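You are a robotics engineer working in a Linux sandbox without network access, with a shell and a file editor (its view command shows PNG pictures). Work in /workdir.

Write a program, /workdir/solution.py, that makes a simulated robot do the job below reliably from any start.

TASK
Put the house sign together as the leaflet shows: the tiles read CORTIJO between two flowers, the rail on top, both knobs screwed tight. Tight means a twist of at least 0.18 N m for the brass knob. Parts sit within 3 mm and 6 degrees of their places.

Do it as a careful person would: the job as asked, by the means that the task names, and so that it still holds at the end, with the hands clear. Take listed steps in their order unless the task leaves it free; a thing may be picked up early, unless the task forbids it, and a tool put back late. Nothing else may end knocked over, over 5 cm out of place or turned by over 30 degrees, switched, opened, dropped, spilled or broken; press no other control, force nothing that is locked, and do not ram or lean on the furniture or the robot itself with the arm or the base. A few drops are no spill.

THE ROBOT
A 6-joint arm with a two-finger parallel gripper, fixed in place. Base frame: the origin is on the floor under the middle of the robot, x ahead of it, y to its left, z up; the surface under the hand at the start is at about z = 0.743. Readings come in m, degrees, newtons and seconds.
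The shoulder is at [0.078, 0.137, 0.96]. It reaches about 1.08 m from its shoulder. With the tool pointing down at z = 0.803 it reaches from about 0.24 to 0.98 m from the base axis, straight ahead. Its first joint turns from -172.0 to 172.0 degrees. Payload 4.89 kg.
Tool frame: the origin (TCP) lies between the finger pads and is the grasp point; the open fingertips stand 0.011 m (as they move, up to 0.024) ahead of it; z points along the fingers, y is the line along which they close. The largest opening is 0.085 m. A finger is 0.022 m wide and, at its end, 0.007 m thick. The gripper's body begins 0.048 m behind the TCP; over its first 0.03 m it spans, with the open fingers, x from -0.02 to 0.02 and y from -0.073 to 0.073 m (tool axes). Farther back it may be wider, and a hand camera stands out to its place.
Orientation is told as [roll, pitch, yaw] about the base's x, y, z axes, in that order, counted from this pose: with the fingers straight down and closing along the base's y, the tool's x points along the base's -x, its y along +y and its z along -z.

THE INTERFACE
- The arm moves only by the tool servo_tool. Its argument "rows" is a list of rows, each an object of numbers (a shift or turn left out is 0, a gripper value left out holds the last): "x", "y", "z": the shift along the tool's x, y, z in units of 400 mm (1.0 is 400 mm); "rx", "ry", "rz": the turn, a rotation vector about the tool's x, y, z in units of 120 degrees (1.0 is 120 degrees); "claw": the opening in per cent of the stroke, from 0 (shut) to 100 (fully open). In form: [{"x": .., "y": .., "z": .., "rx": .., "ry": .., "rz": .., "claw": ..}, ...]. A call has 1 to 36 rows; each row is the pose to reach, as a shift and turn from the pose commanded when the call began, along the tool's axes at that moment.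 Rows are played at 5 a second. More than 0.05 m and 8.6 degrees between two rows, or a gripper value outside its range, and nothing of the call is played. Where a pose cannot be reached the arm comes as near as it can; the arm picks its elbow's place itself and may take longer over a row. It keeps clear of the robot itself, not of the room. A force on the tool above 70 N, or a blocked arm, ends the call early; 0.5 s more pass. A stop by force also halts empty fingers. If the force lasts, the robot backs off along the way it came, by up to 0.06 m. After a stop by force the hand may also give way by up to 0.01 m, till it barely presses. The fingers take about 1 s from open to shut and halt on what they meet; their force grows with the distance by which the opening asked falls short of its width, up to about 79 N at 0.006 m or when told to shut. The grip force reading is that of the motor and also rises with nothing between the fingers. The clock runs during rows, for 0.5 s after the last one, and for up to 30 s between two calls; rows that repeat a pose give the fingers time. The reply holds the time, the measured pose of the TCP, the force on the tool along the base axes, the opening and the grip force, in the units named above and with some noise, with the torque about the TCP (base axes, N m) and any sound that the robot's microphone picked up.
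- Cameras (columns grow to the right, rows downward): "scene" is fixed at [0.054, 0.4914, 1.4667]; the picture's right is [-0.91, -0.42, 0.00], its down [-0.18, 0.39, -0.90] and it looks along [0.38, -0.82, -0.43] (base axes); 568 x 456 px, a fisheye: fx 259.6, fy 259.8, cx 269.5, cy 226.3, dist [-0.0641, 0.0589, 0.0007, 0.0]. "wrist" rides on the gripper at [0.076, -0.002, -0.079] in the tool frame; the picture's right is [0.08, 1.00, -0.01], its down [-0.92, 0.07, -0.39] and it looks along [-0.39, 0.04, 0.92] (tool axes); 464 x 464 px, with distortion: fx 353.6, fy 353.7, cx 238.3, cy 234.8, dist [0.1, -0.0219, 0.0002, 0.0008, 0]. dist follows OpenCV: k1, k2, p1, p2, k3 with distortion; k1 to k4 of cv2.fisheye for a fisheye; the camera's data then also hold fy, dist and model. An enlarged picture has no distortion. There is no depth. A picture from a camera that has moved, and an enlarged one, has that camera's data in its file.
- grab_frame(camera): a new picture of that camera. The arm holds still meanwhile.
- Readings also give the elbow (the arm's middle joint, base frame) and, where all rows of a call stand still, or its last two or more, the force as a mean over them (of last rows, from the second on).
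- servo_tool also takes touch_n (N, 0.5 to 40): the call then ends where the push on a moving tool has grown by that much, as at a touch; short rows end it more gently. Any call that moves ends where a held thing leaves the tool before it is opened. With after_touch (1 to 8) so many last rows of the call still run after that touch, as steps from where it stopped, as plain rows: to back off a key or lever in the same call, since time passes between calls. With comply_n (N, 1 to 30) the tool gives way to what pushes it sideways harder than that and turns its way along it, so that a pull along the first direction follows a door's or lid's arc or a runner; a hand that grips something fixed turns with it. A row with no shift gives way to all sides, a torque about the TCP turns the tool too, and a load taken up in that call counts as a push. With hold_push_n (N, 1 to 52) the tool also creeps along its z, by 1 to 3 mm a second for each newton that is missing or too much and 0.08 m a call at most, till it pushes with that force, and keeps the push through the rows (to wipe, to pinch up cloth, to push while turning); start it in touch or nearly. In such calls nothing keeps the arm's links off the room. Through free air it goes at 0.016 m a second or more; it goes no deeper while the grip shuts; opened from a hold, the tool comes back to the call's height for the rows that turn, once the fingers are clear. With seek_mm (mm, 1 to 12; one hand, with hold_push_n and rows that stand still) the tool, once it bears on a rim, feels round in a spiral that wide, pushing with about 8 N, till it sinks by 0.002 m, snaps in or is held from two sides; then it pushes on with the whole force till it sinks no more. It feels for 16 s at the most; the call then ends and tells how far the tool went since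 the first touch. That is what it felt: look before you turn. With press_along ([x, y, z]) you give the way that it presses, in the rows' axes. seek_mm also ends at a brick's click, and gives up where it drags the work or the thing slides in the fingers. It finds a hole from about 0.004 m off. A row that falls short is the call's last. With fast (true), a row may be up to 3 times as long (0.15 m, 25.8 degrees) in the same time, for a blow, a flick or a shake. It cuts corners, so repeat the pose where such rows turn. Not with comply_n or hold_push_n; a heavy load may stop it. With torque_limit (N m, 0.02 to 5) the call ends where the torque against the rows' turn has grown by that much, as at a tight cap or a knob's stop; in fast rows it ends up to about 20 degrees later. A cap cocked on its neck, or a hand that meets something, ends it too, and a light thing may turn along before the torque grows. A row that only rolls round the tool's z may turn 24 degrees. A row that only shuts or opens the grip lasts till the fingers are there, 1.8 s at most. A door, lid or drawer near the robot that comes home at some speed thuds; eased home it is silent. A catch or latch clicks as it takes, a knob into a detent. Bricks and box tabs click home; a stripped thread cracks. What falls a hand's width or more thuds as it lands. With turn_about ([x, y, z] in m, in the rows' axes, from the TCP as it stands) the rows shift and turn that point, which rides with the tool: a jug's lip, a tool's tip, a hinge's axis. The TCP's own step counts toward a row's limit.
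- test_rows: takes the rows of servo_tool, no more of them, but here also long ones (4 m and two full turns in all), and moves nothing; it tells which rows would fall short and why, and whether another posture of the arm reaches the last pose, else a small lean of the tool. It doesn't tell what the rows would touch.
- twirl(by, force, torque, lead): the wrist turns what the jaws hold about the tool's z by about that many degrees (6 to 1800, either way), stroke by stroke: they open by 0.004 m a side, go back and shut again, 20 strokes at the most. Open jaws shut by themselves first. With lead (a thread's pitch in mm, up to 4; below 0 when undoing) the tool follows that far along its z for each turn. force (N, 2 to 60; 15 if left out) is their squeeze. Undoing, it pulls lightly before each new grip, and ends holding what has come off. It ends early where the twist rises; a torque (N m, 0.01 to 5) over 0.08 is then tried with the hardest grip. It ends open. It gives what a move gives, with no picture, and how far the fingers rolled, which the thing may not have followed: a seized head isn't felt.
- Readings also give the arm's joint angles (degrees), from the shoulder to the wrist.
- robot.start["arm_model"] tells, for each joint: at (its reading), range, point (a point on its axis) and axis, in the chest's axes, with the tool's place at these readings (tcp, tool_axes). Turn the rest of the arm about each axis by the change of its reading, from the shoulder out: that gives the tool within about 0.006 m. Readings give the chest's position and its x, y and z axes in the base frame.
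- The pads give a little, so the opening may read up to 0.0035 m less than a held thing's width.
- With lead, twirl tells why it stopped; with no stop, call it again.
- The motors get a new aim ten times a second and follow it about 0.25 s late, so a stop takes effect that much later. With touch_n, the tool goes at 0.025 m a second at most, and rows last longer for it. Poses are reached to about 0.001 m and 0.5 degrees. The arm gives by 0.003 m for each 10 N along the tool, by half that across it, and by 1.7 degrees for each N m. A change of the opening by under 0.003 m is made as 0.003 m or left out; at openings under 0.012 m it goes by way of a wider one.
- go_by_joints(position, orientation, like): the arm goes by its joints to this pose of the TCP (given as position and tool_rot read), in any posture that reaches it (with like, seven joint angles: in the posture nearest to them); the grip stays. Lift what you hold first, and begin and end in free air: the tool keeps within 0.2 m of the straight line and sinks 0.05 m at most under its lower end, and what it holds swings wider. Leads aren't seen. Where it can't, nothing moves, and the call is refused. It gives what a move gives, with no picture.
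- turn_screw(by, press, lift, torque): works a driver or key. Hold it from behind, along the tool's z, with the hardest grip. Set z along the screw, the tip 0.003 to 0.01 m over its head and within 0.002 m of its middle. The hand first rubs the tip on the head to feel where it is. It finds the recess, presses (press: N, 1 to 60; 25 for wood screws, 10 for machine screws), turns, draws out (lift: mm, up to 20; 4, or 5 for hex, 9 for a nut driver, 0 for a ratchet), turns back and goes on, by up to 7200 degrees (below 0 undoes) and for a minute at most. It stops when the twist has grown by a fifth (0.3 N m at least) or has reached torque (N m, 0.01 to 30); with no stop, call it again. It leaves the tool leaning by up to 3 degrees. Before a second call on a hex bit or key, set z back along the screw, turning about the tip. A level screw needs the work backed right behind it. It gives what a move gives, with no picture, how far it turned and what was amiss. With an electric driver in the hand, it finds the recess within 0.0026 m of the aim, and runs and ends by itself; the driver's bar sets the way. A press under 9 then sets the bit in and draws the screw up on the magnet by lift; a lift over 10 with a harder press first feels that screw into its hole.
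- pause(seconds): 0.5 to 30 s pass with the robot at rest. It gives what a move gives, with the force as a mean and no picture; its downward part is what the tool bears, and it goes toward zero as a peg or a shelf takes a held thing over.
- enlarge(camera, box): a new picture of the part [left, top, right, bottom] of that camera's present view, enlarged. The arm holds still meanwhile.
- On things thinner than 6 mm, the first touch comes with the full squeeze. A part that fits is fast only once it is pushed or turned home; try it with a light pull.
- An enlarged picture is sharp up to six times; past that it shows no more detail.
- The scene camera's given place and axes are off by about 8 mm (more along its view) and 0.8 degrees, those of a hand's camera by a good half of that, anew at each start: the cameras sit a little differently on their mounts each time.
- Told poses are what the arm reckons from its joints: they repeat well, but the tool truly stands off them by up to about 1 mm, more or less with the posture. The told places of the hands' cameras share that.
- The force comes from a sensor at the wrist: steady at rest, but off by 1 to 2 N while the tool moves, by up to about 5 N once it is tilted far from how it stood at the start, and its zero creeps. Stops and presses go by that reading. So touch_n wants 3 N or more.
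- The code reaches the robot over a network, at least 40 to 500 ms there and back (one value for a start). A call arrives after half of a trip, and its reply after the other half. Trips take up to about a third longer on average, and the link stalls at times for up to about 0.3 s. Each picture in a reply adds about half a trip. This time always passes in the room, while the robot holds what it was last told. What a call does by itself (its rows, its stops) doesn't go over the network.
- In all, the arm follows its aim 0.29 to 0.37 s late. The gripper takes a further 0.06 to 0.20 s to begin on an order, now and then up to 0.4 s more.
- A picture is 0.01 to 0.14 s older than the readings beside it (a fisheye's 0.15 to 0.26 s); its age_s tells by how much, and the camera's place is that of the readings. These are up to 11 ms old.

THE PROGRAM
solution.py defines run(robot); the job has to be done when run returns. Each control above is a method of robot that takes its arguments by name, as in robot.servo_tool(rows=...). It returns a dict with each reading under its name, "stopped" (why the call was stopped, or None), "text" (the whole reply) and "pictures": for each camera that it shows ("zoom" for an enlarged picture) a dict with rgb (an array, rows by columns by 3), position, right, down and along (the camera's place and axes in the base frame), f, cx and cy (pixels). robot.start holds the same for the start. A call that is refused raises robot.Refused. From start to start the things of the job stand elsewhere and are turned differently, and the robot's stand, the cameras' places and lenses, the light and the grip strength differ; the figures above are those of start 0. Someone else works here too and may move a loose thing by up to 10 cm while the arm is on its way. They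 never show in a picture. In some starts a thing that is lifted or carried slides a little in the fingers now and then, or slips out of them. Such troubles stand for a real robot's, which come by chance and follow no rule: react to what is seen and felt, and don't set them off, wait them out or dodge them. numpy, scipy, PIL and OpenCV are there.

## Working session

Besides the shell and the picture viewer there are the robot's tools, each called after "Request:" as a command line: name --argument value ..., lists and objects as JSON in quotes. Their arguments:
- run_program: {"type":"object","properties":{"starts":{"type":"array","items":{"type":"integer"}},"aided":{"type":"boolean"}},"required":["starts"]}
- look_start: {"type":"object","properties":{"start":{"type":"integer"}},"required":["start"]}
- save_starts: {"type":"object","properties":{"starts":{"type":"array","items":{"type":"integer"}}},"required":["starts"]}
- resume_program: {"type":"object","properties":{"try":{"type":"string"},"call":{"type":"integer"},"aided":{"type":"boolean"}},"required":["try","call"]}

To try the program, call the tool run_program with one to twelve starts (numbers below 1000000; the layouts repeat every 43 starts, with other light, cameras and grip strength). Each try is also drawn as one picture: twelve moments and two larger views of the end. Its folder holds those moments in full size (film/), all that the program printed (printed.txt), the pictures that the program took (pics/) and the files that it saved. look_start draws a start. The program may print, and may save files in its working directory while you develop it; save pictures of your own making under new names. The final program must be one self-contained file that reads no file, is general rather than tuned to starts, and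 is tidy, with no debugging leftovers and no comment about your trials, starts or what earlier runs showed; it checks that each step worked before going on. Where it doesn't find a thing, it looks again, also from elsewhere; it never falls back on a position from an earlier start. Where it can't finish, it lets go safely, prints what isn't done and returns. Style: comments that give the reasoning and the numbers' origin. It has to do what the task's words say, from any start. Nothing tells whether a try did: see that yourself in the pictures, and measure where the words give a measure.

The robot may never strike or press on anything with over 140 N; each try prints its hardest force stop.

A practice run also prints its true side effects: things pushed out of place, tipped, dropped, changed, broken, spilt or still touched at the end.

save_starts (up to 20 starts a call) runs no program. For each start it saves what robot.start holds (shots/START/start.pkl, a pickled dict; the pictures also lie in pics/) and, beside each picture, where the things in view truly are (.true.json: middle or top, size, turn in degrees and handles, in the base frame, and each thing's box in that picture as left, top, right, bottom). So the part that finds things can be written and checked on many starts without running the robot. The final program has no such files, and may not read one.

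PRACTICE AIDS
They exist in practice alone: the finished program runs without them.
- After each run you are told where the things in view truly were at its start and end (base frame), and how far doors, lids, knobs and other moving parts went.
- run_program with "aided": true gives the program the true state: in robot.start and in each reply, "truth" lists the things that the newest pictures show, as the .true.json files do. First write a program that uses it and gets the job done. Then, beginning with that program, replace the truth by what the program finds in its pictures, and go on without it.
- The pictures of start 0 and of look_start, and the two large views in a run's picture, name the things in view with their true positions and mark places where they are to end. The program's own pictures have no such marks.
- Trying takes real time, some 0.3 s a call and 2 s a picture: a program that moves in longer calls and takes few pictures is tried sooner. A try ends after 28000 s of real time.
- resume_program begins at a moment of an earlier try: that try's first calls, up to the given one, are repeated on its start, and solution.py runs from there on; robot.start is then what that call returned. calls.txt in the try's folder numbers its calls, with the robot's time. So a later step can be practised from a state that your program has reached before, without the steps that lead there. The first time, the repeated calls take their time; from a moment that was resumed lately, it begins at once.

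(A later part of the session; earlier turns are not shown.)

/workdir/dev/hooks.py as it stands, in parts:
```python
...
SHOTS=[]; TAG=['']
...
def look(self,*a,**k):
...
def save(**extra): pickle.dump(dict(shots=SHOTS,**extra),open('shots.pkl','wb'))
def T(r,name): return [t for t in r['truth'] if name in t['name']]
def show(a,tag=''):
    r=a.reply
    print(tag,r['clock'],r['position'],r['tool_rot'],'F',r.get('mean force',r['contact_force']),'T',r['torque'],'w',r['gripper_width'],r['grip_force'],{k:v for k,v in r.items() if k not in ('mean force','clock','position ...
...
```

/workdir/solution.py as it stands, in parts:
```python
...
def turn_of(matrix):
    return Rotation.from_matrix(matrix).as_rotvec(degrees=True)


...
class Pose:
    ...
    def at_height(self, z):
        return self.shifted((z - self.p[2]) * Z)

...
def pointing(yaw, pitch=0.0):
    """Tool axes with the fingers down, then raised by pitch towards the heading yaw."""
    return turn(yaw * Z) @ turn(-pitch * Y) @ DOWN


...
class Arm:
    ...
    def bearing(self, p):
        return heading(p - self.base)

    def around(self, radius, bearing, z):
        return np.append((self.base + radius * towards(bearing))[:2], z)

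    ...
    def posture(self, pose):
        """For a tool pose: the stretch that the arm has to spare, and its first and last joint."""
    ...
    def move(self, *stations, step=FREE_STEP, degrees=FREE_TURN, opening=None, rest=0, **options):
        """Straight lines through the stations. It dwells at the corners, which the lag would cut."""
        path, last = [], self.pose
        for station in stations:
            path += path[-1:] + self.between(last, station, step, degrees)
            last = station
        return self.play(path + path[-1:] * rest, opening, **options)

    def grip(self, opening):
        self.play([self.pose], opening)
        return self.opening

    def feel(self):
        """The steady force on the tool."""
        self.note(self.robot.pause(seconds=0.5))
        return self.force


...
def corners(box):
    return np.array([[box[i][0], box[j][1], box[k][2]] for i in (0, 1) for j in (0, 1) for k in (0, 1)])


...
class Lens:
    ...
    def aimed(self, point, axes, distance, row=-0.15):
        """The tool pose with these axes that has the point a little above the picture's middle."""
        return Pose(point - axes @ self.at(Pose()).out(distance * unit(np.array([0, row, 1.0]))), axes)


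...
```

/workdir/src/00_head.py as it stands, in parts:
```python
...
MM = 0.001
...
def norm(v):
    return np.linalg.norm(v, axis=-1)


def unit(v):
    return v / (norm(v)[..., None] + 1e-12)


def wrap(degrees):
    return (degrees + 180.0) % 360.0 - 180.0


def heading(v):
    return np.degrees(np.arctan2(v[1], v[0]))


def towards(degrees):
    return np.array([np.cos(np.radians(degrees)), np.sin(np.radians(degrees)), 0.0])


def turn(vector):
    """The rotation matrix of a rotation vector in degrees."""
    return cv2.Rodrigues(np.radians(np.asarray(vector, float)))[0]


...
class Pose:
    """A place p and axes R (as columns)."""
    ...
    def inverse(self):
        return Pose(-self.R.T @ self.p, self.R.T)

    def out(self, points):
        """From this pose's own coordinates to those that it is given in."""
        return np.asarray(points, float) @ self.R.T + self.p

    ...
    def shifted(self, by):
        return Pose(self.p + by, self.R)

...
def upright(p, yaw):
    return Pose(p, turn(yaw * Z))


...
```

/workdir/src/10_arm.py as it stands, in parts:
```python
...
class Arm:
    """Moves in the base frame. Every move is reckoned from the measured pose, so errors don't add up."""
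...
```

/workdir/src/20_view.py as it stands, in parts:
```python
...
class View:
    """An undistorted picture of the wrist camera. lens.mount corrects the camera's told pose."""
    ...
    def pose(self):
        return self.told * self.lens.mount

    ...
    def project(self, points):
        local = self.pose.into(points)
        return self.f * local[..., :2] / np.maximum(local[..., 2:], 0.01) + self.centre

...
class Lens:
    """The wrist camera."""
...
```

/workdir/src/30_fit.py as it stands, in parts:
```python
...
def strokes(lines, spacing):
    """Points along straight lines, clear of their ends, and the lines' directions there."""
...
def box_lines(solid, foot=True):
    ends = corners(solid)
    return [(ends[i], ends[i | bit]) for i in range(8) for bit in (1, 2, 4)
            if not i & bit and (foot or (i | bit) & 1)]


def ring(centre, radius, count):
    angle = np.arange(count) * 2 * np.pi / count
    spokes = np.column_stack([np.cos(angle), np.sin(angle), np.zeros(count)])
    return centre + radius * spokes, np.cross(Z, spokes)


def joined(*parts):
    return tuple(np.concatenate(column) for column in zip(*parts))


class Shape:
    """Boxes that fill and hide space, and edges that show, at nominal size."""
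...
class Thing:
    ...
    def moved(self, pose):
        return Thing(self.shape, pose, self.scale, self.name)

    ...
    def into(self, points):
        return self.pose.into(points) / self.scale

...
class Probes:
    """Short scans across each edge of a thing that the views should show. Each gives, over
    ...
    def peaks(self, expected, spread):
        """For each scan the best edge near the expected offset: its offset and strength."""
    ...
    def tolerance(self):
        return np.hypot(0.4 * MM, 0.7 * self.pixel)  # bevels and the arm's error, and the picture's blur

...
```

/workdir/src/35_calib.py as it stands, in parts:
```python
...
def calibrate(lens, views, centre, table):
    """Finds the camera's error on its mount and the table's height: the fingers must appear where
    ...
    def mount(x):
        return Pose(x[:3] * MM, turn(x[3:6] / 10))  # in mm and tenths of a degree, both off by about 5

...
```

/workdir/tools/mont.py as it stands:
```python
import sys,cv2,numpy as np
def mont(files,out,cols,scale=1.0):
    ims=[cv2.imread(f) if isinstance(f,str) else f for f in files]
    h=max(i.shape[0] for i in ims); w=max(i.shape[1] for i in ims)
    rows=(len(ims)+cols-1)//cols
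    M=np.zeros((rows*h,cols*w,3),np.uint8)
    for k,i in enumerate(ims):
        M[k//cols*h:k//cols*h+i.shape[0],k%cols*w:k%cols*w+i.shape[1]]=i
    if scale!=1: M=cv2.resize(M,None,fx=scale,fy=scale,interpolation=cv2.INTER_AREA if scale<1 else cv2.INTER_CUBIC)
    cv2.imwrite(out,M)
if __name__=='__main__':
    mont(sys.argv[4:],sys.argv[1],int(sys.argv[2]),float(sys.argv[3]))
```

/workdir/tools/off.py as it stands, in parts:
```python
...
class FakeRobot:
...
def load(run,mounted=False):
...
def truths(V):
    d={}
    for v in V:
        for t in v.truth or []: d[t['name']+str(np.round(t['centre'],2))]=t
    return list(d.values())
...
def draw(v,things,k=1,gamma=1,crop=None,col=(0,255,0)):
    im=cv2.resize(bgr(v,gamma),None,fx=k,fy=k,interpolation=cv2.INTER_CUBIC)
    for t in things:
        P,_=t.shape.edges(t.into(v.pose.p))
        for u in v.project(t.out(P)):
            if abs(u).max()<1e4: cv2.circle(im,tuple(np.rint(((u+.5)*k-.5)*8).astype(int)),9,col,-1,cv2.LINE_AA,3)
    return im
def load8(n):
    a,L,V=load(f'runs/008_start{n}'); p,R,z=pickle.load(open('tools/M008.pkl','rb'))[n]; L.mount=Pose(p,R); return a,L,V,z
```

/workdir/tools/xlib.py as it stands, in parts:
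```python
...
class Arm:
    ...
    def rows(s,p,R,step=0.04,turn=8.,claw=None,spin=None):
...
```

```bash
cd /workdir; cat > src/40_parts.py <<'E'

# ---------------------------------------------------------------- the parts
# Sizes in mm, measured in enlarged pictures of a kit whose tiles are 60 mm tall. A kit's parts share
# one scale, which is found from its frame. x runs the way that the sign reads, -y is its front.

TILE_WIDTH, TILE_THICK, TILE_HEIGHT = 30.6, 7.5, 60.0
PITCH = 33.4  # from pocket to pocket
POCKET_FLOOR, LIP_TOP, WALL_TOP = 11.5, 22.8, 37.5
STUD, POST_TOP, STUD_TOP, STUD_RADIUS = 160.4, 72.0, 89.5, 3.0  # STUD: from the frame's middle
RAIL_HALF, RAIL_WIDTH, RAIL_THICK, RAIL_LIP = 171.6, 18.0, 8.0, 5.0
KNOB_PROFILE = [(0, 9), (5.5, 9), (10, 12.3), (19, 12.3), (26, 3.5), (28, 4.7), (33, 1)]  # height, radius


def tile_shape():
    """Its origin is the middle of its foot."""
    body = box(TILE_WIDTH / 2, TILE_THICK / 2, (0, TILE_HEIGHT))
    shown = box(TILE_WIDTH / 2, TILE_THICK / 2, (20, TILE_HEIGHT))  # a holder or a pocket hides the rest
    lines = box_lines(shown, foot=False)
    top, sides = [[line for line in lines if (line[0][2] == line[1][2]) == level] for level in (True, False)]
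    return Shape([body], joined(strokes(top, 2.4 * MM), strokes(sides, 6 * MM)))


def frame_shape():
    """Its origin is the middle of its underside."""
    plate = box(177, 35, (0, 8))
    posts = [box((end * STUD - 8, end * STUD + 8), 8, (8, POST_TOP)) for end in (-1, 1)]
    rings = [box((end * 168, end * 192.5), 2.5, (30, 70)) for end in (-1, 1)]
    studs = [box((end * STUD - 3, end * STUD + 3), 3, (POST_TOP, STUD_TOP)) for end in (-1, 1)]
    walls = [box(150.5, (-7, -4), (8, LIP_TOP)), box(150.5, (4, 7), (8, WALL_TOP))]
    sides, ends = [[line for line in box_lines(plate, foot=False) if line[0][k] != line[1][k]] for k in (0, 1)]
    return Shape([plate, *posts, *rings, *studs, *walls],
                 joined(strokes(sides, 9 * MM), strokes(ends, 4 * MM),
                        *[strokes(box_lines(post, foot=False), 4 * MM) for post in posts]))


def rail_shape():
    """Its origin is the middle of the face that rests on the posts; the lips hang below that."""
    bar = box(RAIL_HALF, RAIL_WIDTH / 2, (0, RAIL_THICK))
    sides, ends = [[line for line in box_lines(bar, foot=False) if line[0][k] != line[1][k]] for k in (0, 1)]
    holes = [ring(np.array([end * STUD, 0, RAIL_THICK]) * MM, 3.8 * MM, 14) for end in (-1, 1)]
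    return Shape([bar, box(150, RAIL_WIDTH / 2, (-RAIL_LIP, 0))],
                 joined(strokes(sides, 8 * MM), strokes(ends, 2.5 * MM), *holes))


class KnobShape(Shape):
    """A turned part. Its origin is the middle of its foot, where the thread opens."""

    def __init__(self, profile=KNOB_PROFILE):
        self.heights, self.radii = np.array(profile).T * MM
        super().__init__([box(11, 11, (0, 24)), box(4, 4, (24, 33))],
                         joined(*[ring(z * Z, r, int(8 + 2 * r / MM)) for z, r in zip(self.heights, self.radii)]))

    def edges(self, eye):
        lines = []
        for z0, z1, r0, r1 in zip(self.heights, self.heights[1:], self.radii, self.radii[1:]):
            # A cone's outline runs where its surface normal is square to the line of sight.
            cosine = (r0 + (r1 - r0) * (eye[2] - z0) / (z1 - z0)) / (norm(eye[:2]) + 1e-9)
            for side in (-1, 1) if abs(cosine) < 1 else ():
                spoke = towards(heading(eye) + side * np.degrees(np.arccos(cosine)))
                lines.append((r0 * spoke + z0 * Z, r1 * spoke + z1 * Z))
        points, tangents = joined((self.points, self.tangents), *[strokes([line], 2.2 * MM) for line in lines])
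        way = points[:, None] + unit(eye - points)[:, None] * np.geomspace(0.7 * MM, 30 * MM, 14)[:, None]
        inside = norm(way[..., :2]) < np.interp(way[..., 2], self.heights, self.radii, 0, 0) - 0.15 * MM
        return points[~inside.any(1)], tangents[~inside.any(1)]


TILE, FRAME, RAIL, KNOB = tile_shape(), frame_shape(), rail_shape(), KnobShape()

E
cat >> tools/off.py <<'E'
def from_truth(t,s):
    c=np.array(t['centre']); z=t['foot_top_z'][0]; n=t['name']
    if 'frame' in n: return Thing(FRAME,upright([*c[:2],z],t['yaw']),s,n)
    if n.endswith('tile'): return Thing(TILE,upright([*c[:2],z],t['yaw']),s,n.split()[-2])
    if 'rail' in n: return Thing(RAIL,upright([*c[:2],z+RAIL_LIP*MM*s],t['yaw']),s,n)
    if 'knob' in n:
        if t['tilt']<45: return Thing(KNOB,upright([*c[:2],z],t['yaw']),s,n)
E
python3 - <<'E'
import sys; sys.path.insert(0,'tools')
from off import *
ims=[]
for n in (0,2,4,6,10,16):
    a,L,V,z=load8(n); TT=truths(V); s=[t for t in TT if 'frame' in t['name']][0]['size'][0]/.385
    S=[v for v in V if v.tag in('survey','holder','knob')]
    things=[x for x in (from_truth(t,s) for t in TT if 'size' in t) if x]
    o='%d s=%.3f '%(n,s); t0=time.time()
    for t in things:
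        p0=t.pose
        fit(t,S,(4,2,1.2),(10,10,3,0,0,10*(t.shape is not KNOB),0.05*(t.shape in (FRAME,RAIL))),things)
        o+='\n   %s %s %.1f s%.3f m%.2f'%(t.name[:6],(t.pose.p-p0.p)*1000,wrap(t.pose.yaw-p0.yaw),t.scale,t.match) if t.shape is not TILE or n==10 else ' %.2f'%t.match
    print(o,time.time()-t0)
    ims+= [draw(v,things)[:300,80:380] for v in V if v.tag=='knob' and n in (0,2,16)]
mont(ims,'pics/m1.png',6)
E
```

```text
0 s=1.065 
   iron s [-0.76  0.06 -2.15] 0.3 s1.069 m0.84 0.90 0.90 0.88 0.89 0.89 0.89 0.87 0.90 0.89
   top ra [-1.2  -0.26 -0.55] -0.1 s1.064 m0.88
   brass  [-0.73 -0.15 -3.39] 0.0 s1.065 m0.75
   brass  [-0.66  0.55 -3.22] 0.0 s1.065 m0.75 2.498750925064087
2 s=1.052 
   iron s [-0.11 -0.02 -2.19] -0.4 s1.055 m0.84 0.91 0.92 0.88 0.90 0.90 0.87 0.86 0.90 0.89
   top ra [-0.24 -0.84 -0.48] 0.5 s1.052 m0.93
   brass  [-0.43 -0.71 -2.87] 0.0 s1.052 m0.76 2.2502384185791016
4 s=0.927 
   iron s [-0.43 -0.06 -2.12] -0.5 s0.931 m0.85 0.88 0.87 0.89 0.89 0.90 0.85 0.86 0.88 0.87
   top ra [-0.25  0.25  0.23] -0.1 s0.928 m0.91
   brass  [ 0.23 -0.21 -1.74] 0.0 s0.927 m0.78
   brass  [-0.09  0.22 -1.89] 0.0 s0.927 m0.74 3.5588722229003906
6 s=1.044 
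   iron s [ 0.18 -0.47 -2.51] -0.3 s1.048 m0.80 0.86 0.87 0.85 0.88 0.85 0.84 0.83 0.84 0.88
   top ra [ 0.36 -0.15 -0.38] 0.3 s1.044 m0.92
   brass  [ 0.58  0.53 -2.25] 0.0 s1.044 m0.74
   brass  [ 1.03  0.09 -3.29] 0.0 s1.044 m0.75 2.5743281841278076
10 s=0.943 
   iron s [-1.18  0.76 -1.67] -0.1 s0.944 m0.83
   flower [-1.16  0.95 -0.2 ] -0.2 s0.943 m0.86
   c [-0.58  0.13 -1.34] -0.1 s0.943 m0.86
   o [-0.88  0.69 -1.05] -0.2 s0.943 m0.85
   r [-0.9   0.92 -0.25] -1.1 s0.943 m0.89
   t [-1.13  0.4  -0.3 ] -0.5 s0.943 m0.89
   i [-0.97  0.44 -1.37] 0.2 s0.943 m0.85
   j [-0.5   0.44 -1.05] 0.6 s0.943 m0.83
   o [-1.21  0.77 -1.28] 0.5 s0.943 m0.88
   flower [-1.57  0.2  -0.27] -0.0 s0.943 m0.88
   top ra [-1.92  0.67 -0.2 ] 0.1 s0.942 m0.88
   brass  [-0.87  0.43 -3.51] 0.0 s0.943 m0.75
   brass  [-0.56  0.67 -3.2 ] 0.0 s0.943 m0.76 3.1660847663879395
16 s=0.997 
   iron s [ 0.67 -0.15 -1.23] 0.5 s0.999 m0.86 0.89 0.90 0.88 0.87 0.91 0.93 0.90 0.93 0.92
   top ra [0.02 0.8  0.2 ] -0.0 s0.997 m0.93
   brass  [ 0.2   0.75 -2.15] 0.0 s0.997 m0.78 2.572805881500244
```

View /workdir/pics/m1.png

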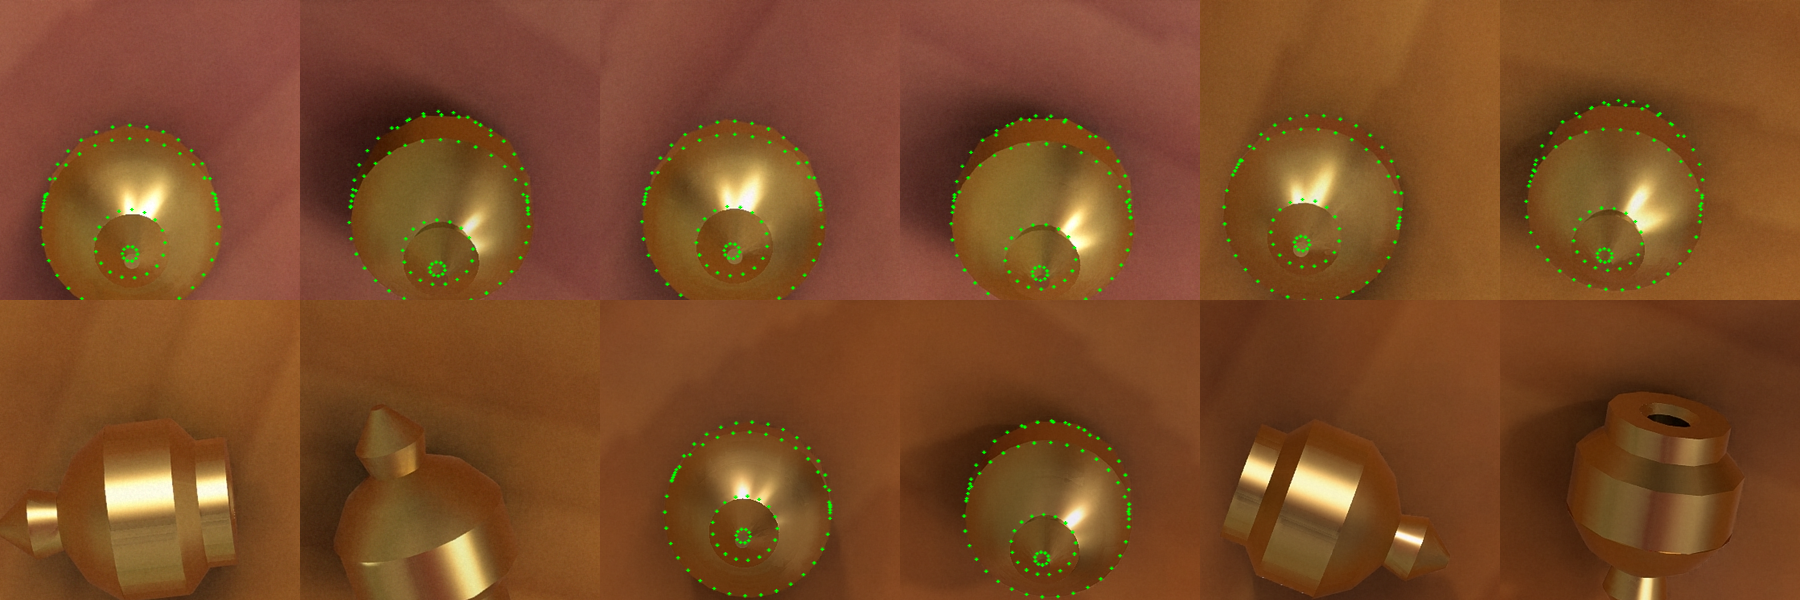

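```bash
cd /workdir; cat > tools/refine.py <<'E'
import sys; sys.path.insert(0,'tools')
from off import *
import off
def refine(make,c,inst,freedom,its=4,reach=(2,1.5,1,1),prior=None):
    """inst: list of (thing, views, others); joint step on constants c (dict) and poses"""
    keys=list(c); K=len(keys); free=np.flatnonzero(freedom); F=len(free)
    for it in range(its):
        sh=make(**c); shs=[make(**{**c,k:c[k]+0.02}) for k in keys]; rows=[];rhs=[]
        for i,(t,views,others) in enumerate(inst):
            t.shape=sh; fit(t,views,(reach[it]*1.5,1.2),freedom,others)
            for v in views:
                P=Probes(t,[v],reach[it]*MM,[o for o in others if o is not t])
                if P.count<3: continue
                o,h=P.peaks(np.zeros(P.count),P.tolerance()*reach[it]); J=np.zeros((P.count,K+F*len(inst)))
                lev=P.points-t.pose.p
                J[:,K+F*i:K+F*i+F]=np.c_[P.normals,np.cross(lev,P.normals)*10,(lev*P.normals).sum(1)*10][:,free]
                for k in range(K):
                    Q=t.out(shs[k].edges(t.into(v.pose.p))[0]); d=Q[None]-P.points[:,None]; d=d[np.arange(P.count),norm(d).argmin(1)]
                    J[:,k]=np.where(norm(d)<0.0002,(d*P.normals).sum(1)/0.02/MM,0)
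                w=h*MM/np.sqrt(P.tolerance()**2+o**2/reach[it]**2); rows.append(J*w[:,None]); rhs.append(o/MM*w)
        n=rows[0].shape[1]; A=np.concatenate(rows+[np.eye(n)*0.7]); b=np.concatenate(rhs+[np.zeros(n)]); x=np.linalg.lstsq(A,b,rcond=None)[0]
        sd=np.sqrt(np.diag(np.linalg.inv(A.T@A)))
        for k in range(K): c[keys[k]]+=x[k]
    print({k:'%.2f(%.2f)'%(c[k],sd[i]) for i,k in enumerate(keys)},[('%.2f'%t.match,'%.3f'%t.scale) for t,_,_ in inst][:8]); return c
def old7():
    a=Arm(FakeRobot(1));L=Lens(a);V=[]
    for s in pickle.load(open('runs/007_start1/shots.pkl','rb')):
        v=View(s,L,Pose(s['tcp'],s['R']),0.0851);v.tag=s['tag'];v.truth=s['truth'];V.append(v)
    L.bracket=V[0].tool.inverse()*V[0].told
    z=calibrate(L,[v for v in V if v.tag=='cal'],[.62,.15],.735); print(z); return a,L,V,z
if __name__=='__main__':
  FR=[];TI=[];RA=[];KN=[]
  for n in (1,0,2,4,6,10,16):
    a,L,V,z=load8(n) if n!=1 else old7(); TT=truths(V); s=[t for t in TT if 'frame' in t['name']][0]['size'][0]/.385
    S=[v for v in V if v.tag in('survey','holder','knob','frame','pocket','cal')]
    z0=[t for t in TT if 'frame' in t['name']][0]['foot_top_z'][0]
    things=[x for x in (from_truth(t,s) for t in TT if 'size' in t) if x]
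    for t in things: t.pose=t.pose.shifted((z-z0)*Z)
    KV=[v for v in V if v.tag=='knob']
    for t in TT:
        if 'knob' in t['name'] and t['tilt']>45 and n!=1:
            c=[fit(Thing(KNOB,Pose(np.r_[t['centre'][:2],z+12.3*MM*s]-16.5*MM*s*towards(y),turn(y*Z)@turn(90*Y)),s),KV,(4,2,1)) for y in range(0,360,20)]
            things.append(max(c,key=lambda t:t.match)); print('lying',t['yaw'],heading(things[-1].pose.R[:,2]),things[-1].match)
    for t in things:
        if t.shape is FRAME: FR.append((t,S,things))
        if n==1: continue
        if t.shape is TILE: TI.append((t,[v for v in V if v.tag in('holder','survey')],things))
        if t.shape is RAIL: RA.append((t,S,things))
        if t.shape is KNOB: KN.append((t,KV,[]))
  def knob(r0,z1,z2,r2,z3,z4,r4,z5,r5,z6,r6,z7,r7): return KnobShape([(0,r0),(z1,r0),(z2,r2),(z3,r2),(z4,r4),(z5,r5),(z6,r6),(z7,r7)])
  refine(knob,dict(r0=9.1,z1=5,z2=8,r2=12.3,z3=17,z4=22,r4=8.6,z5=24.5,r5=3.6,z6=28,r6=4.8,z7=33,r7=1.1),KN,(10,10,0,0,0,5,0))
  mont([draw(v,[t])[:330,60:390] for t,vs,_ in KN for v in vs if norm(v.project(t.pose.p)-232)<200 and abs(t.pose.R[2,2])<.5],'pics/m1.png',4,1.3)
  def tile(w,t,h):
    off.TILE_WIDTH,off.TILE_THICK,off.TILE_HEIGHT=w,t,h; return tile_shape()
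  refine(tile,dict(w=30.6,t=7.5,h=60.),TI[::2],ON_TABLE)
  def frame(px,py,pz,st,pw,pt,bz,by,fz,fy):
    plate=box(px,py,(0,pz)); posts=[box((e*st-pw,e*st+pw),pw,(8,pt)) for e in(-1,1)]
    L=[(np.array([-148,y,z])*MM,np.array([148,y,z])*MM) for y,z in((by,bz),(fy,fz))]
    return Shape([plate,*posts,*FRAME.boxes[3:-2],box(150,(-5.9,-4),(8,21)),box(150,(4,5.9),(8,35))],joined(strokes(box_lines(plate,False)+L,5.1*MM),*[strokes(box_lines(p,False),3.1*MM) for p in posts]))
  refine(frame,dict(px=177.,py=35.,pz=6.,st=160.4,pw=8.,pt=72.,bz=37.,by=6.5,fz=22.5,fy=-6.5),FR,ON_TABLE)
  def rail(l,w,t,st,r):
    bar=box(l,w,(0,t))
    return Shape([bar],joined(strokes(box_lines(bar,False),4.1*MM),*[ring(np.array([e*st,0,t])*MM,r*MM,14) for e in(-1,1)]))
  refine(rail,dict(l=171.6,w=9.,t=8.,st=160.4,r=3.8),RA,ON_TABLE)
E
time python3 tools/refine.py
```

```text
0.7337384943497979
lying -139.0 -144.8694290971086 0.6483681736311004
lying -157.0 10.733883099119623 0.6132656398540208
{'r0': '8.97(0.08)', 'z1': '4.55(0.13)', 'z2': '7.64(0.11)', 'r2': '12.38(0.02)', 'z3': '16.50(0.09)', 'z4': '22.26(0.14)', 'r4': '8.84(0.08)', 'z5': '24.54(0.13)', 'r5': '4.01(0.11)', 'z6': '28.51(0.11)', 'r6': '5.01(0.04)', 'z7': '33.47(0.14)', 'r7': '1.01(0.05)'} [('0.72', '1.065'), ('0.76', '1.065'), ('0.79', '1.052'), ('0.75', '1.052'), ('0.78', '0.927'), ('0.76', '0.927'), ('0.73', '1.044'), ('0.83', '1.044')]
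{'w': '30.25(0.04)', 't': '7.26(0.03)', 'h': '59.71(0.03)'} [('0.84', '1.065'), ('0.82', '1.065'), ('0.88', '1.065'), ('0.85', '1.065'), ('0.90', '1.065'), ('0.91', '1.052'), ('0.91', '1.052'), ('0.91', '1.052')]
{'px': '177.50(0.04)', 'py': '35.04(0.01)', 'pz': '5.92(0.04)', 'st': '160.74(0.02)', 'pw': '7.74(0.01)', 'pt': '72.15(0.07)', 'bz': '36.37(0.05)', 'by': '6.43(0.03)', 'fz': '22.95(0.05)', 'fy': '-5.77(0.02)'} [('0.79', '1.062'), ('0.87', '1.065'), ('0.83', '1.052'), ('0.86', '0.927'), ('0.86', '1.044'), ('0.85', '0.943'), ('0.88', '0.997')]
{'l': '171.47(0.07)', 'w': '8.88(0.02)', 't': '7.92(0.03)', 'st': '160.63(0.07)', 'r': '3.43(0.04)'} [('0.90', '1.065'), ('0.95', '1.052'), ('0.92', '0.927'), ('0.94', '1.044'), ('0.89', '0.943'), ('0.95', '0.997')]
real	0m59.093s
user	0m57.310s
sys	0m1.446s
```

View /workdir/pics/m1.png

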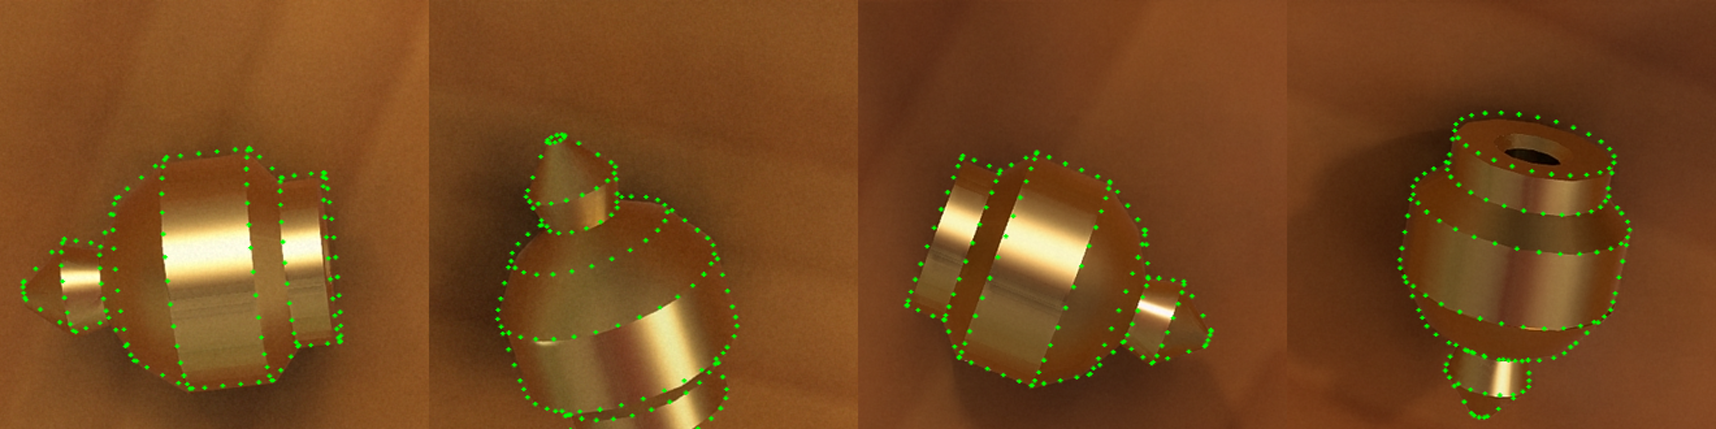

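```bash
cd /workdir; python3 - <<'E'
s=open('src/40_parts.py').read()
s=s.replace('30.6, 7.5, 60.0','30.2, 7.2, 59.8').replace('PITCH = 33.4','PITCH = 33.5').replace('11.5, 22.8, 37.5','12.0, 23.0, 36.4').replace('160.4, 72.0, 89.5, 3.0','160.7, 72.1, 89.5, 3.0').replace('171.6, 18.0, 8.0, 5.0','171.5, 17.8, 8.0, 5.0')
s=s.replace('[(0, 9), (5.5, 9), (10, 12.3), (19, 12.3), (26, 3.5), (28, 4.7), (33, 1)]','[(0, 9), (4, 9), (7, 12.4), (16, 12.4), (21.6, 9), (24, 4), (28, 5), (33, 1)]')
s=s.replace('box(177, 35, (0, 8))','box(177.5, 35, (0, 6))').replace('box((end * STUD - 8, end * STUD + 8), 8, (8, POST_TOP))','box((end * STUD - 7.8, end * STUD + 7.8), 7.8, (6, POST_TOP))').replace('(8, LIP_TOP)','(6, LIP_TOP)').replace('(8, WALL_TOP)','(6, WALL_TOP)').replace('3.8 * MM, 14','3.45 * MM, 14')
s=s.replace('''        super().__init__([box(11, 11, (0, 24)), box(4, 4, (24, 33))],
                         joined(*[ring(z * Z, r, int(8 + 2 * r / MM)) for z, r in zip(self.heights, self.radii)]))''','''        creases = profile[:4] + profile[5:] + [(0, 4.2)]  # the dome is smooth; the thread's mouth is countersunk
        super().__init__([box(11, 11, (0, 24)), box(4, 4, (24, 33))],
                         joined(*[ring(z * MM * Z, r * MM, int(8 + 2 * r)) for z, r in creases]))''')
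open('src/40_parts.py','w').write(s)
E
cat > dev/exp1.py <<'E'
SURVEY=[(0.5,-20,.36,0,10),(0.5,0,.36,0,10),(0.72,18,.36,0,10),(0.72,-16,.36,0,10),(0.75,10,.25,-90,0),(0.62,-6,.33,85,10),(0.82,10,.33,150,0),(0.82,-10,.33,155,0)]
def ease(a,P,hs):
    for h in hs:
        Q=P.shifted(h*MM*Z); a.move(Q); print('   ease',h,(a.pose.p-Q.p)*1000,np.round(turn_of(a.pose.R@Q.R.T),2))
def run(robot):
    a=Arm(robot); L=Lens(a)
    try: job(robot,a,L)
    finally: save()
def job(robot,a,L):
    f=T(robot.start,'frame')[0]; c=np.array(f['centre']); z0=f['foot_top_z'][0]; s=f['size'][0]/.385
    az=a.bearing(c); TAG[0]='survey'; V=[]
    for r,d,z,y,p in SURVEY:
        a.move(Pose(a.around(r,az+d,z0+z),pointing(az+d+y,p)),rest=1); V.append(L.look())
    zt=calibrate(L,V,c,0.74); print('table',zt,z0,'mount',L.mount.p.tolist(),turn_of(L.mount.R).tolist())
    allt={}
    for sh in SHOTS:
        for t in sh['truth']: allt[t['name']+str(np.round(t['centre'],2))]=t
    mk=lambda sh,t,dz=0: fit(Thing(sh,upright([*t['centre'][:2],t['foot_top_z'][0]+zt-z0+dz],t['yaw']),s,t['name'].split()[-2]),V,(4,2,1.2),(10,10,0,0,0,10*(sh is not KNOB),0.03*(sh is FRAME)))
    frame=mk(FRAME,f); s=frame.scale; print('frame',frame.pose.p,frame.pose.yaw,s)
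    tiles=[mk(TILE,t) for t in allt.values() if t['name'].endswith('tile')]
    rail=[mk(RAIL,t,RAIL_LIP*MM*s) for t in allt.values() if 'rail' in t['name']][0]
    knobs=[mk(KNOB,t) for t in allt.values() if 'brass knob' in t['name']]
    print('rail',rail.pose.p,rail.pose.yaw,'knobs',[k.pose.p for k in knobs])
    high=zt+0.19
    TAG[0]='pockets'
    for x in (-0.1,0,0.1):
        P=frame.out([x,0,0.02]); a.move(L.aimed(P,pointing(frame.pose.yaw-90,0),0.26,row=-0.35),rest=1); L.look(P,0.06)
    for k,name in enumerate('flower c o r t i j o flower'.split()):
        t=[t for t in tiles if t.name==name][0]; tiles.remove(t)
        seat=frame.pose*Pose(np.array([(k-4)*PITCH,0,POCKET_FLOOR])*MM*s)
        G=[Pose([0,0,TILE_HEIGHT*MM*s+0.004],pointing(y)) for y in (0,180)]
        g=min(G,key=lambda g:max(abs(a.posture(t.pose*g)[2]),abs(a.posture(seat*g)[2])))
        a.move(a.pose.at_height(max(high,a.pose.p[2])),(t.pose*g).at_height(high),(t.pose*g).shifted(0.04*Z),opening=0.02,rest=1)
        TAG[0]='pregrasp'; v=L.look(t.corners(),0.015); p0=t.pose; fit(t,[v],(3,1.5,1),others=tiles); print(name,'look',(t.pose.p-p0.p)*1000,'%.2f'%t.match)
        a.move(t.pose*g,step=0.01); a.grip(0); show(a,'grip')
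        hold=a.pose.inverse()*t.pose; hold=Pose(hold.p*[1,0,1],g.inverse().R)
        a.move(a.pose.shifted(0.02*Z),step=0.007); a.move(a.pose.at_height(high),(seat*hold.inverse()).at_height(high),(seat*hold.inverse()).shifted(0.04*Z),rest=2); show(a,'over')
        TAG[0]='inhand'; L.look(); h=t.moved(a.pose*hold); v=L.look(h.corners(),0.004)
        fit(h,[v],(3,1.5,1),(3,1,3,1,3,1,0),axes=a.pose.R); h2=a.pose.inverse()*h.pose; print('  inhand',(h2.p-hold.p)*1000,turn_of(h2.R@hold.R.T),h.match)
        P=seat*hold.inverse(); ease(a,P,(34,29))
        a.move(P.shifted(-0.004*Z),step=0.002,touch_n=4); show(a,'touch'); print('  short by',seat.R.T@(a.pose.p-P.p)*1000, a.feel())
        a.grip(0.02); a.move(a.pose.shifted(0.05*Z),step=0.015); TAG[0]='placed'; v=L.look(t.moved(seat).corners(),0.02)
        h=fit(t.moved(seat),[v],(3,1.5,1)); print('  placed',seat.into(h.pose.p)*1000,h.match)
    print('STATE',a.reply['clock'])
E
cat src/*.py dev/hooks.py dev/exp1.py > solution.py
```

```text
(no output)
```

Request:
run_program --starts '[6]' --aided true

```text
start 6: the program ran to its end; ended at 283 s after 158 calls; force stops 0; side effects: none; picture: runs/009_start6/film.png
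truly, at the start (base frame, m): iron sign frame middle [0.475, 0.682, 0.782], turned 128.0 degrees; flower tile middle [0.584, 0.296, 0.772], turned 122.0 degrees; letter c tile middle [0.205, 0.67, 0.772], turned 135.0 degrees; letter o tile middle [0.305, 0.559, 0.772], turned -48.0 degrees; letter r tile middle [0.336, 0.525, 0.772], turned 135.0 degrees; letter t tile middle [0.215, 0.625, 0.772], turned -48.0 degrees; letter i tile middle [0.626, 0.258, 0.772], turned 116.0 degrees; letter j tile middle [0.549, 0.371, 0.772], turned 117.0 degrees; letter o tile middle [0.588, 0.337, 0.772], turned 117.0 degrees; flower tile middle [0.274, 0.593, 0.772], turned -48.0 degrees; top rail middle [0.322, 0.67, 0.742], turned -32.0 degrees; brass knob middle [0.749, 0.401, 0.752], turned -37.0 degrees; long tile holder middle [0.274, 0.593, 0.743], turned -48.0 degrees
truly, at the end (base frame, m): iron sign frame middle [0.475, 0.682, 0.782], turned 128.0 degrees; flower tile middle [0.561, 0.571, 0.779], turned 128.0 degrees; letter c tile middle [0.54, 0.599, 0.779], turned 128.0 degrees; letter o tile middle [0.518, 0.626, 0.779], turned 128.0 degrees; letter r tile middle [0.497, 0.654, 0.779], turned 128.0 degrees; letter t tile middle [0.475, 0.681, 0.779], turned 128.0 degrees; letter i tile middle [0.454, 0.709, 0.779], turned 128.0 degrees; letter j tile middle [0.433, 0.737, 0.779], turned 127.0 degrees; letter o tile middle [0.411, 0.765, 0.779], turned 128.0 degrees; flower tile middle [0.39, 0.792, 0.779], turned 128.0 degrees; top rail middle [0.322, 0.67, 0.742], turned -32.0 degrees; brass knob middle [0.749, 0.401, 0.752], turned -37.0 degrees; long tile holder middle [0.274, 0.592, 0.743], turned -48.0 degrees; sign leaflet middle [0.699, 0.727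, 0.872], turned -42.0 degrees
0.89273629048373
j look [-0.2491 -0.1925  0.    ] 0.88
grip 210.2 [0.5481, 0.3712, 0.8074] [-0.1, 0.2, 116.5] F [0.23, -0.11, 0.24] T [0.02, 0.01, 0.01] w 0.0081 58.7 
over 216.1 [0.4335, 0.7372, 0.8554] [0.1, 0.0, 127.4] F [0.34, 0.06, -0.42] T [-0.01, 0.02, -0.01] w 0.0076 58.5 
  inhand [ 1.1111  0.1862 -0.7718] [ 0.165  -0.6627  0.0517] 0.9081419507983466
   ease 34 [-0.2889 -0.2295  0.1718] [-0.06  0.08  0.16]
   ease 29 [-0.0889  0.3705 -0.6282] [0.36 0.03 0.16]
touch 222.5 [0.4328, 0.7367, 0.8188] [0.1, 0.0, 127.9] F [0.1, -0.1, 0.9] T [-0.01, -0.02, -0.01] w 0.0076 58.9 {'stopped in row 16': "the force on the tool changed by as much as was asked; the commanded pose now lies on the row's line, as far along as the tool got"}
  short by [-0.1959 -0.3683  4.8718] [-0.01 -0.21  0.53]
  placed [-0.6209  0.1412  0.    ] 0.8185578371354151
o look [ 0.4635 -0.0074  0.    ] 0.90
grip 234.9 [0.5879, 0.3362, 0.807] [0.1, -0.1, 116.2] F [0.15, 0.16, 0.27] T [-0.03, 0.0, 0.0] w 0.0076 58.8 
over 241.1 [0.4104, 0.7648, 0.8519] [-0.2, 0.5, 127.5] F [0.34, 0.08, -0.76] T [0.01, 0.0, 0.0] w 0.0076 58.8 
  inhand [0.6029 0.2084 0.0483] [0.1313 0.6143 0.0487] 0.9460922416086532
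   ease 34 [-0.2677  0.1944 -0.3277] [0.3  0.11 0.46]
   ease 29 [0.9323 0.3944 0.7723] [-0.2   0.1  -0.14]
touch 247.8 [0.411, 0.7642, 0.814] [0.2, 0.1, 127.7] F [0.2, 0.2, 0.2] T [-0.06, 0.01, 0.01] w 0.0076 59.2 {'stopped in row 17': "the force on the tool changed by as much as was asked; the commanded pose now lies on the row's line, as far along as the tool got"}
  short by [-0.1033  0.039   0.4723] [0.14 0.11 0.4 ]
  placed [0.1335 0.5008 0.    ] 0.8484807331788687
flower look [-0.232  -0.5474  0.    ] 0.92
grip 262.7 [0.2743, 0.5918, 0.8076] [-0.2, 0.0, -48.5] F [-0.14, -0.15, 0.43] T [0.01, -0.04, 0.0] w 0.0081 59.0 
over 271.3 [0.3892, 0.7921, 0.854] [0.0, -0.1, 127.5] F [0.27, 0.04, -0.64] T [0.03, 0.02, -0.01] w 0.0076 58.1 
  inhand [2.0313 0.1472 1.2406] [ 0.094  -0.5825  0.0388] 0.945886810522739
   ease 34 [0.1678 0.0707 0.5733] [0.08 0.06 0.26]
   ease 29 [-0.0322  0.1707 -0.1267] [0.08 0.06 0.26]
touch 277.9 [0.3895, 0.7921, 0.8168] [0.0, -0.1, 127.5] F [0.3, -0.4, 0.7] T [0.02, 0.05, 0.0] w 0.0076 58.6 {'stopped in row 16': "the force on the tool changed by as much as was asked; the commanded pose now lies on the row's line, as far along as the tool got"}
  short by [-0.0646 -0.0357  2.6733] [ 0.27 -0.26  0.27]
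  placed [-0.8823  0.4889  0.    ] 0.8015520035125523
STATE 282.1
```

```bash
cd /workdir; head -48 runs/009_start6/printed.txt | cut -c1-170; grep -E "short by|placed|inhand|look" runs/009_start6/printed.txt | tail -16; tail -2 runs/009_start6/calls.txt
```

```text
table 0.7352004504711556 0.735 mount [0.0024074764192741835, 0.0009346510183269314, 0.003403358906343373] [0.21838141566462838, -0.3757122148583328, 0.330569217202856]
frame [0.4751 0.6814 0.7352] 127.73973150311693 1.043974475837067
rail [0.3223 0.6702 0.7404] -31.786300371424172 knobs [array([0.7499, 0.4016, 0.7352]), array([0.7769, 0.3456, 0.7352])]
flower look [0.4765 0.5322 0.    ] 0.90
grip 49.2 [0.5842, 0.2969, 0.8072] [-0.1, -0.1, -58.7] F [-0.21, -0.12, 0.25] T [-0.02, -0.03, 0.01] w 0.0081 58.3 
over 54.6 [0.5612, 0.5706, 0.8534] [-0.2, -0.2, -52.4] F [0.32, -0.02, -0.29] T [0.01, -0.01, 0.0] w 0.0076 58.9 
  inhand [ 0.5563  0.212  -1.1692] [ 0.1896 -0.2576  0.0578] 0.9781305401034002
   ease 34 [0.0973 0.11   0.6719] [ 0.28 -0.04 -0.14]
   ease 29 [-0.7027  0.21   -0.5281] [-0.28  0.03  0.36]
touch 61.5 [0.5607, 0.5709, 0.8138] [0.0, 0.2, -52.3] F [-0.1, 0.4, 0.3] T [0.05, 0.03, 0.0] w 0.0076 58.3 {'stopped in row 17': "the force on the tool changed by as much
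  short by [ 0.3692 -0.0294  0.0719] [0.11 0.07 0.21]
  placed [ 0.3124 -0.4992  0.    ] 0.8707990298017224
c look [-1.0611  0.175   0.    ] 0.88
grip 76.5 [0.2052, 0.6696, 0.8082] [0.0, -0.1, 134.7] F [0.02, -0.4, 0.17] T [0.01, 0.02, 0.0] w 0.0081 58.6 
over 82.1 [0.5394, 0.5988, 0.8552] [-0.1, 0.4, 128.1] F [0.18, -0.19, -0.34] T [0.0, -0.02, 0.01] w 0.0076 59.1 
  inhand [ 1.0335  0.1566 -0.3768] [0.0294 0.5755 0.0455] 0.9211674529882911
   ease 34 [-0.2015  0.7181  0.1711] [ 0.24  0.18 -0.24]
   ease 29 [-0.0015 -0.2819  0.0711] [-0.12  0.16 -0.24]
touch 88.8 [0.5398, 0.5983, 0.8143] [0.0, 0.1, 128.0] F [-0.5, -0.2, 0.0] T [0.08, 0.01, 0.0] w 0.0076 58.9 {'stopped in row 17': "the force on the tool changed by as muc
  short by [ 0.1913 -0.2726 -0.4289] [-0.36 -0.06  0.21]
  placed [0.0011 0.2108 0.    ] 0.8551908748197109
o look [-0.7442 -0.288   0.    ] 0.92
grip 100.3 [0.3046, 0.5582, 0.8077] [-0.1, 0.0, 132.3] F [0.18, -0.19, 0.33] T [0.01, -0.01, 0.0] w 0.0076 58.5 
over 109.1 [0.518, 0.6268, 0.854] [-0.1, 0.1, -52.1] F [0.27, 0.01, -0.26] T [-0.05, -0.01, 0.02] w 0.0076 58.3 
  inhand [ 0.5067  0.3384 -1.1173] [ 0.1798 -0.2379  0.0894] 0.9797254289847538
   ease 34 [ 0.3458 -0.2086  0.3726] [0.02 0.14 0.16]
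   ease 29 [-0.7542 -0.2086  0.0726] [-0.12 -0.34 -0.34]
touch 116.1 [0.5178, 0.6266, 0.8137] [0.0, 0.0, -52.2] F [0.2, 0.1, 0.6] T [-0.01, 0.0, 0.01] w 0.0076 59.0 {'stopped in row 17': "the force on the tool changed by as muc
  short by [ 0.3427 -0.1967 -0.5274] [ 0.02 -0.16  0.22]
  placed [ 0.353  -0.6223  0.    ] 0.8890973766917895
r look [-0.9668 -0.2959  0.    ] 0.90
grip 131.2 [0.3347, 0.5243, 0.8076] [-0.1, -0.1, 135.2] F [0.5, -0.16, 0.52] T [0.03, 0.02, -0.06] w 0.0081 58.7 
over 136.3 [0.4967, 0.6542, 0.8536] [0.0, -0.1, 127.6] F [0.47, -0.12, -0.32] T [0.03, 0.0, 0.0] w 0.0076 58.7 
  inhand [1.0095 0.4143 0.1004] [0.1947 1.1543 0.1031] 0.941441105536081
   ease 34 [-0.715  -0.1371 -0.1274] [-0.06  0.08  0.36]
   ease 29 [ 0.285   0.1629 -0.0274] [ 0.02  0.14 -0.14]
touch 143.2 [0.4962, 0.6541, 0.8142] [-0.3, 0.3, 127.6] F [0.5, -0.8, 0.2] T [0.11, 0.07, 0.01] w 0.0076 58.3 {'stopped in row 17': "the force on the tool changed by as m
  short by [0.1202 0.0525 0.0726] [ 0.25 -0.62 -0.07]
  placed [-0.4641  0.0853  0.    ] 0.8213335047389521
t look [-1.1124 -0.5431  0.    ] 0.88
grip 155.1 [0.2138, 0.6247, 0.8073] [0.2, 0.0, 132.1] F [0.45, -0.42, 0.25] T [0.08, 0.03, 0.0] w 0.0081 58.8 
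over 163.8 [0.475, 0.6819, 0.8544] [0.1, 0.0, -51.9] F [0.54, -0.02, -0.5] T [-0.01, 0.04, 0.02] w 0.0076 58.8 
  inhand [1.6395 0.5119 1.9549] [0.188  0.0859 0.14  ] 0.9783920221761244
   ease 34 [0.0926 0.592  0.2736] [ 0.12 -0.16 -0.14]
   ease 29 [-0.1074 -0.308  -0.0264] [ 0.12 -0.16 -0.14]
touch 170.3 [0.475, 0.681, 0.8171] [0.1, 0.0, -52.4] F [0.4, -0.5, 0.4] T [0.04, 0.02, 0.02] w 0.0076 58.4 {'stopped in row 16': "the force on the tool changed by as much
  short by [-0.1166  0.3526  3.2736] [ 0.28 -0.43  0.54]
  placed [-0.04   -0.2893  0.    ] 0.8608547953078185
i look [0.896  0.4268 0.    ] 0.89
  inhand [ 0.6651  0.4259 -0.4698] [0.1506 0.1783 0.1075] 0.9767463440432865
  short by [0.335  0.2421 0.2742] [ 0.35 -0.28  0.59]
  placed [-0.3489 -0.5523  0.    ] 0.89273629048373
j look [-0.2491 -0.1925  0.    ] 0.88
  inhand [ 1.1111  0.1862 -0.7718] [ 0.165  -0.6627  0.0517] 0.9081419507983466
  short by [-0.1959 -0.3683  4.8718] [-0.01 -0.21  0.53]
  placed [-0.6209  0.1412  0.    ] 0.8185578371354151
o look [ 0.4635 -0.0074  0.    ] 0.90
  inhand [0.6029 0.2084 0.0483] [0.1313 0.6143 0.0487] 0.9460922416086532
  short by [-0.1033  0.039   0.4723] [0.14 0.11 0.4 ]
  placed [0.1335 0.5008 0.    ] 0.8484807331788687
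flower look [-0.232  -0.5474  0.    ] 0.92
  inhand [2.0313 0.1472 1.2406] [ 0.094  -0.5825  0.0388] 0.945886810522739
  short by [-0.0646 -0.0357  2.6733] [ 0.27 -0.26  0.27]
  placed [-0.8823  0.4889  0.    ] 0.8015520035125523
157 282.1 s servo_tool
158 282.4 s enlarge
```

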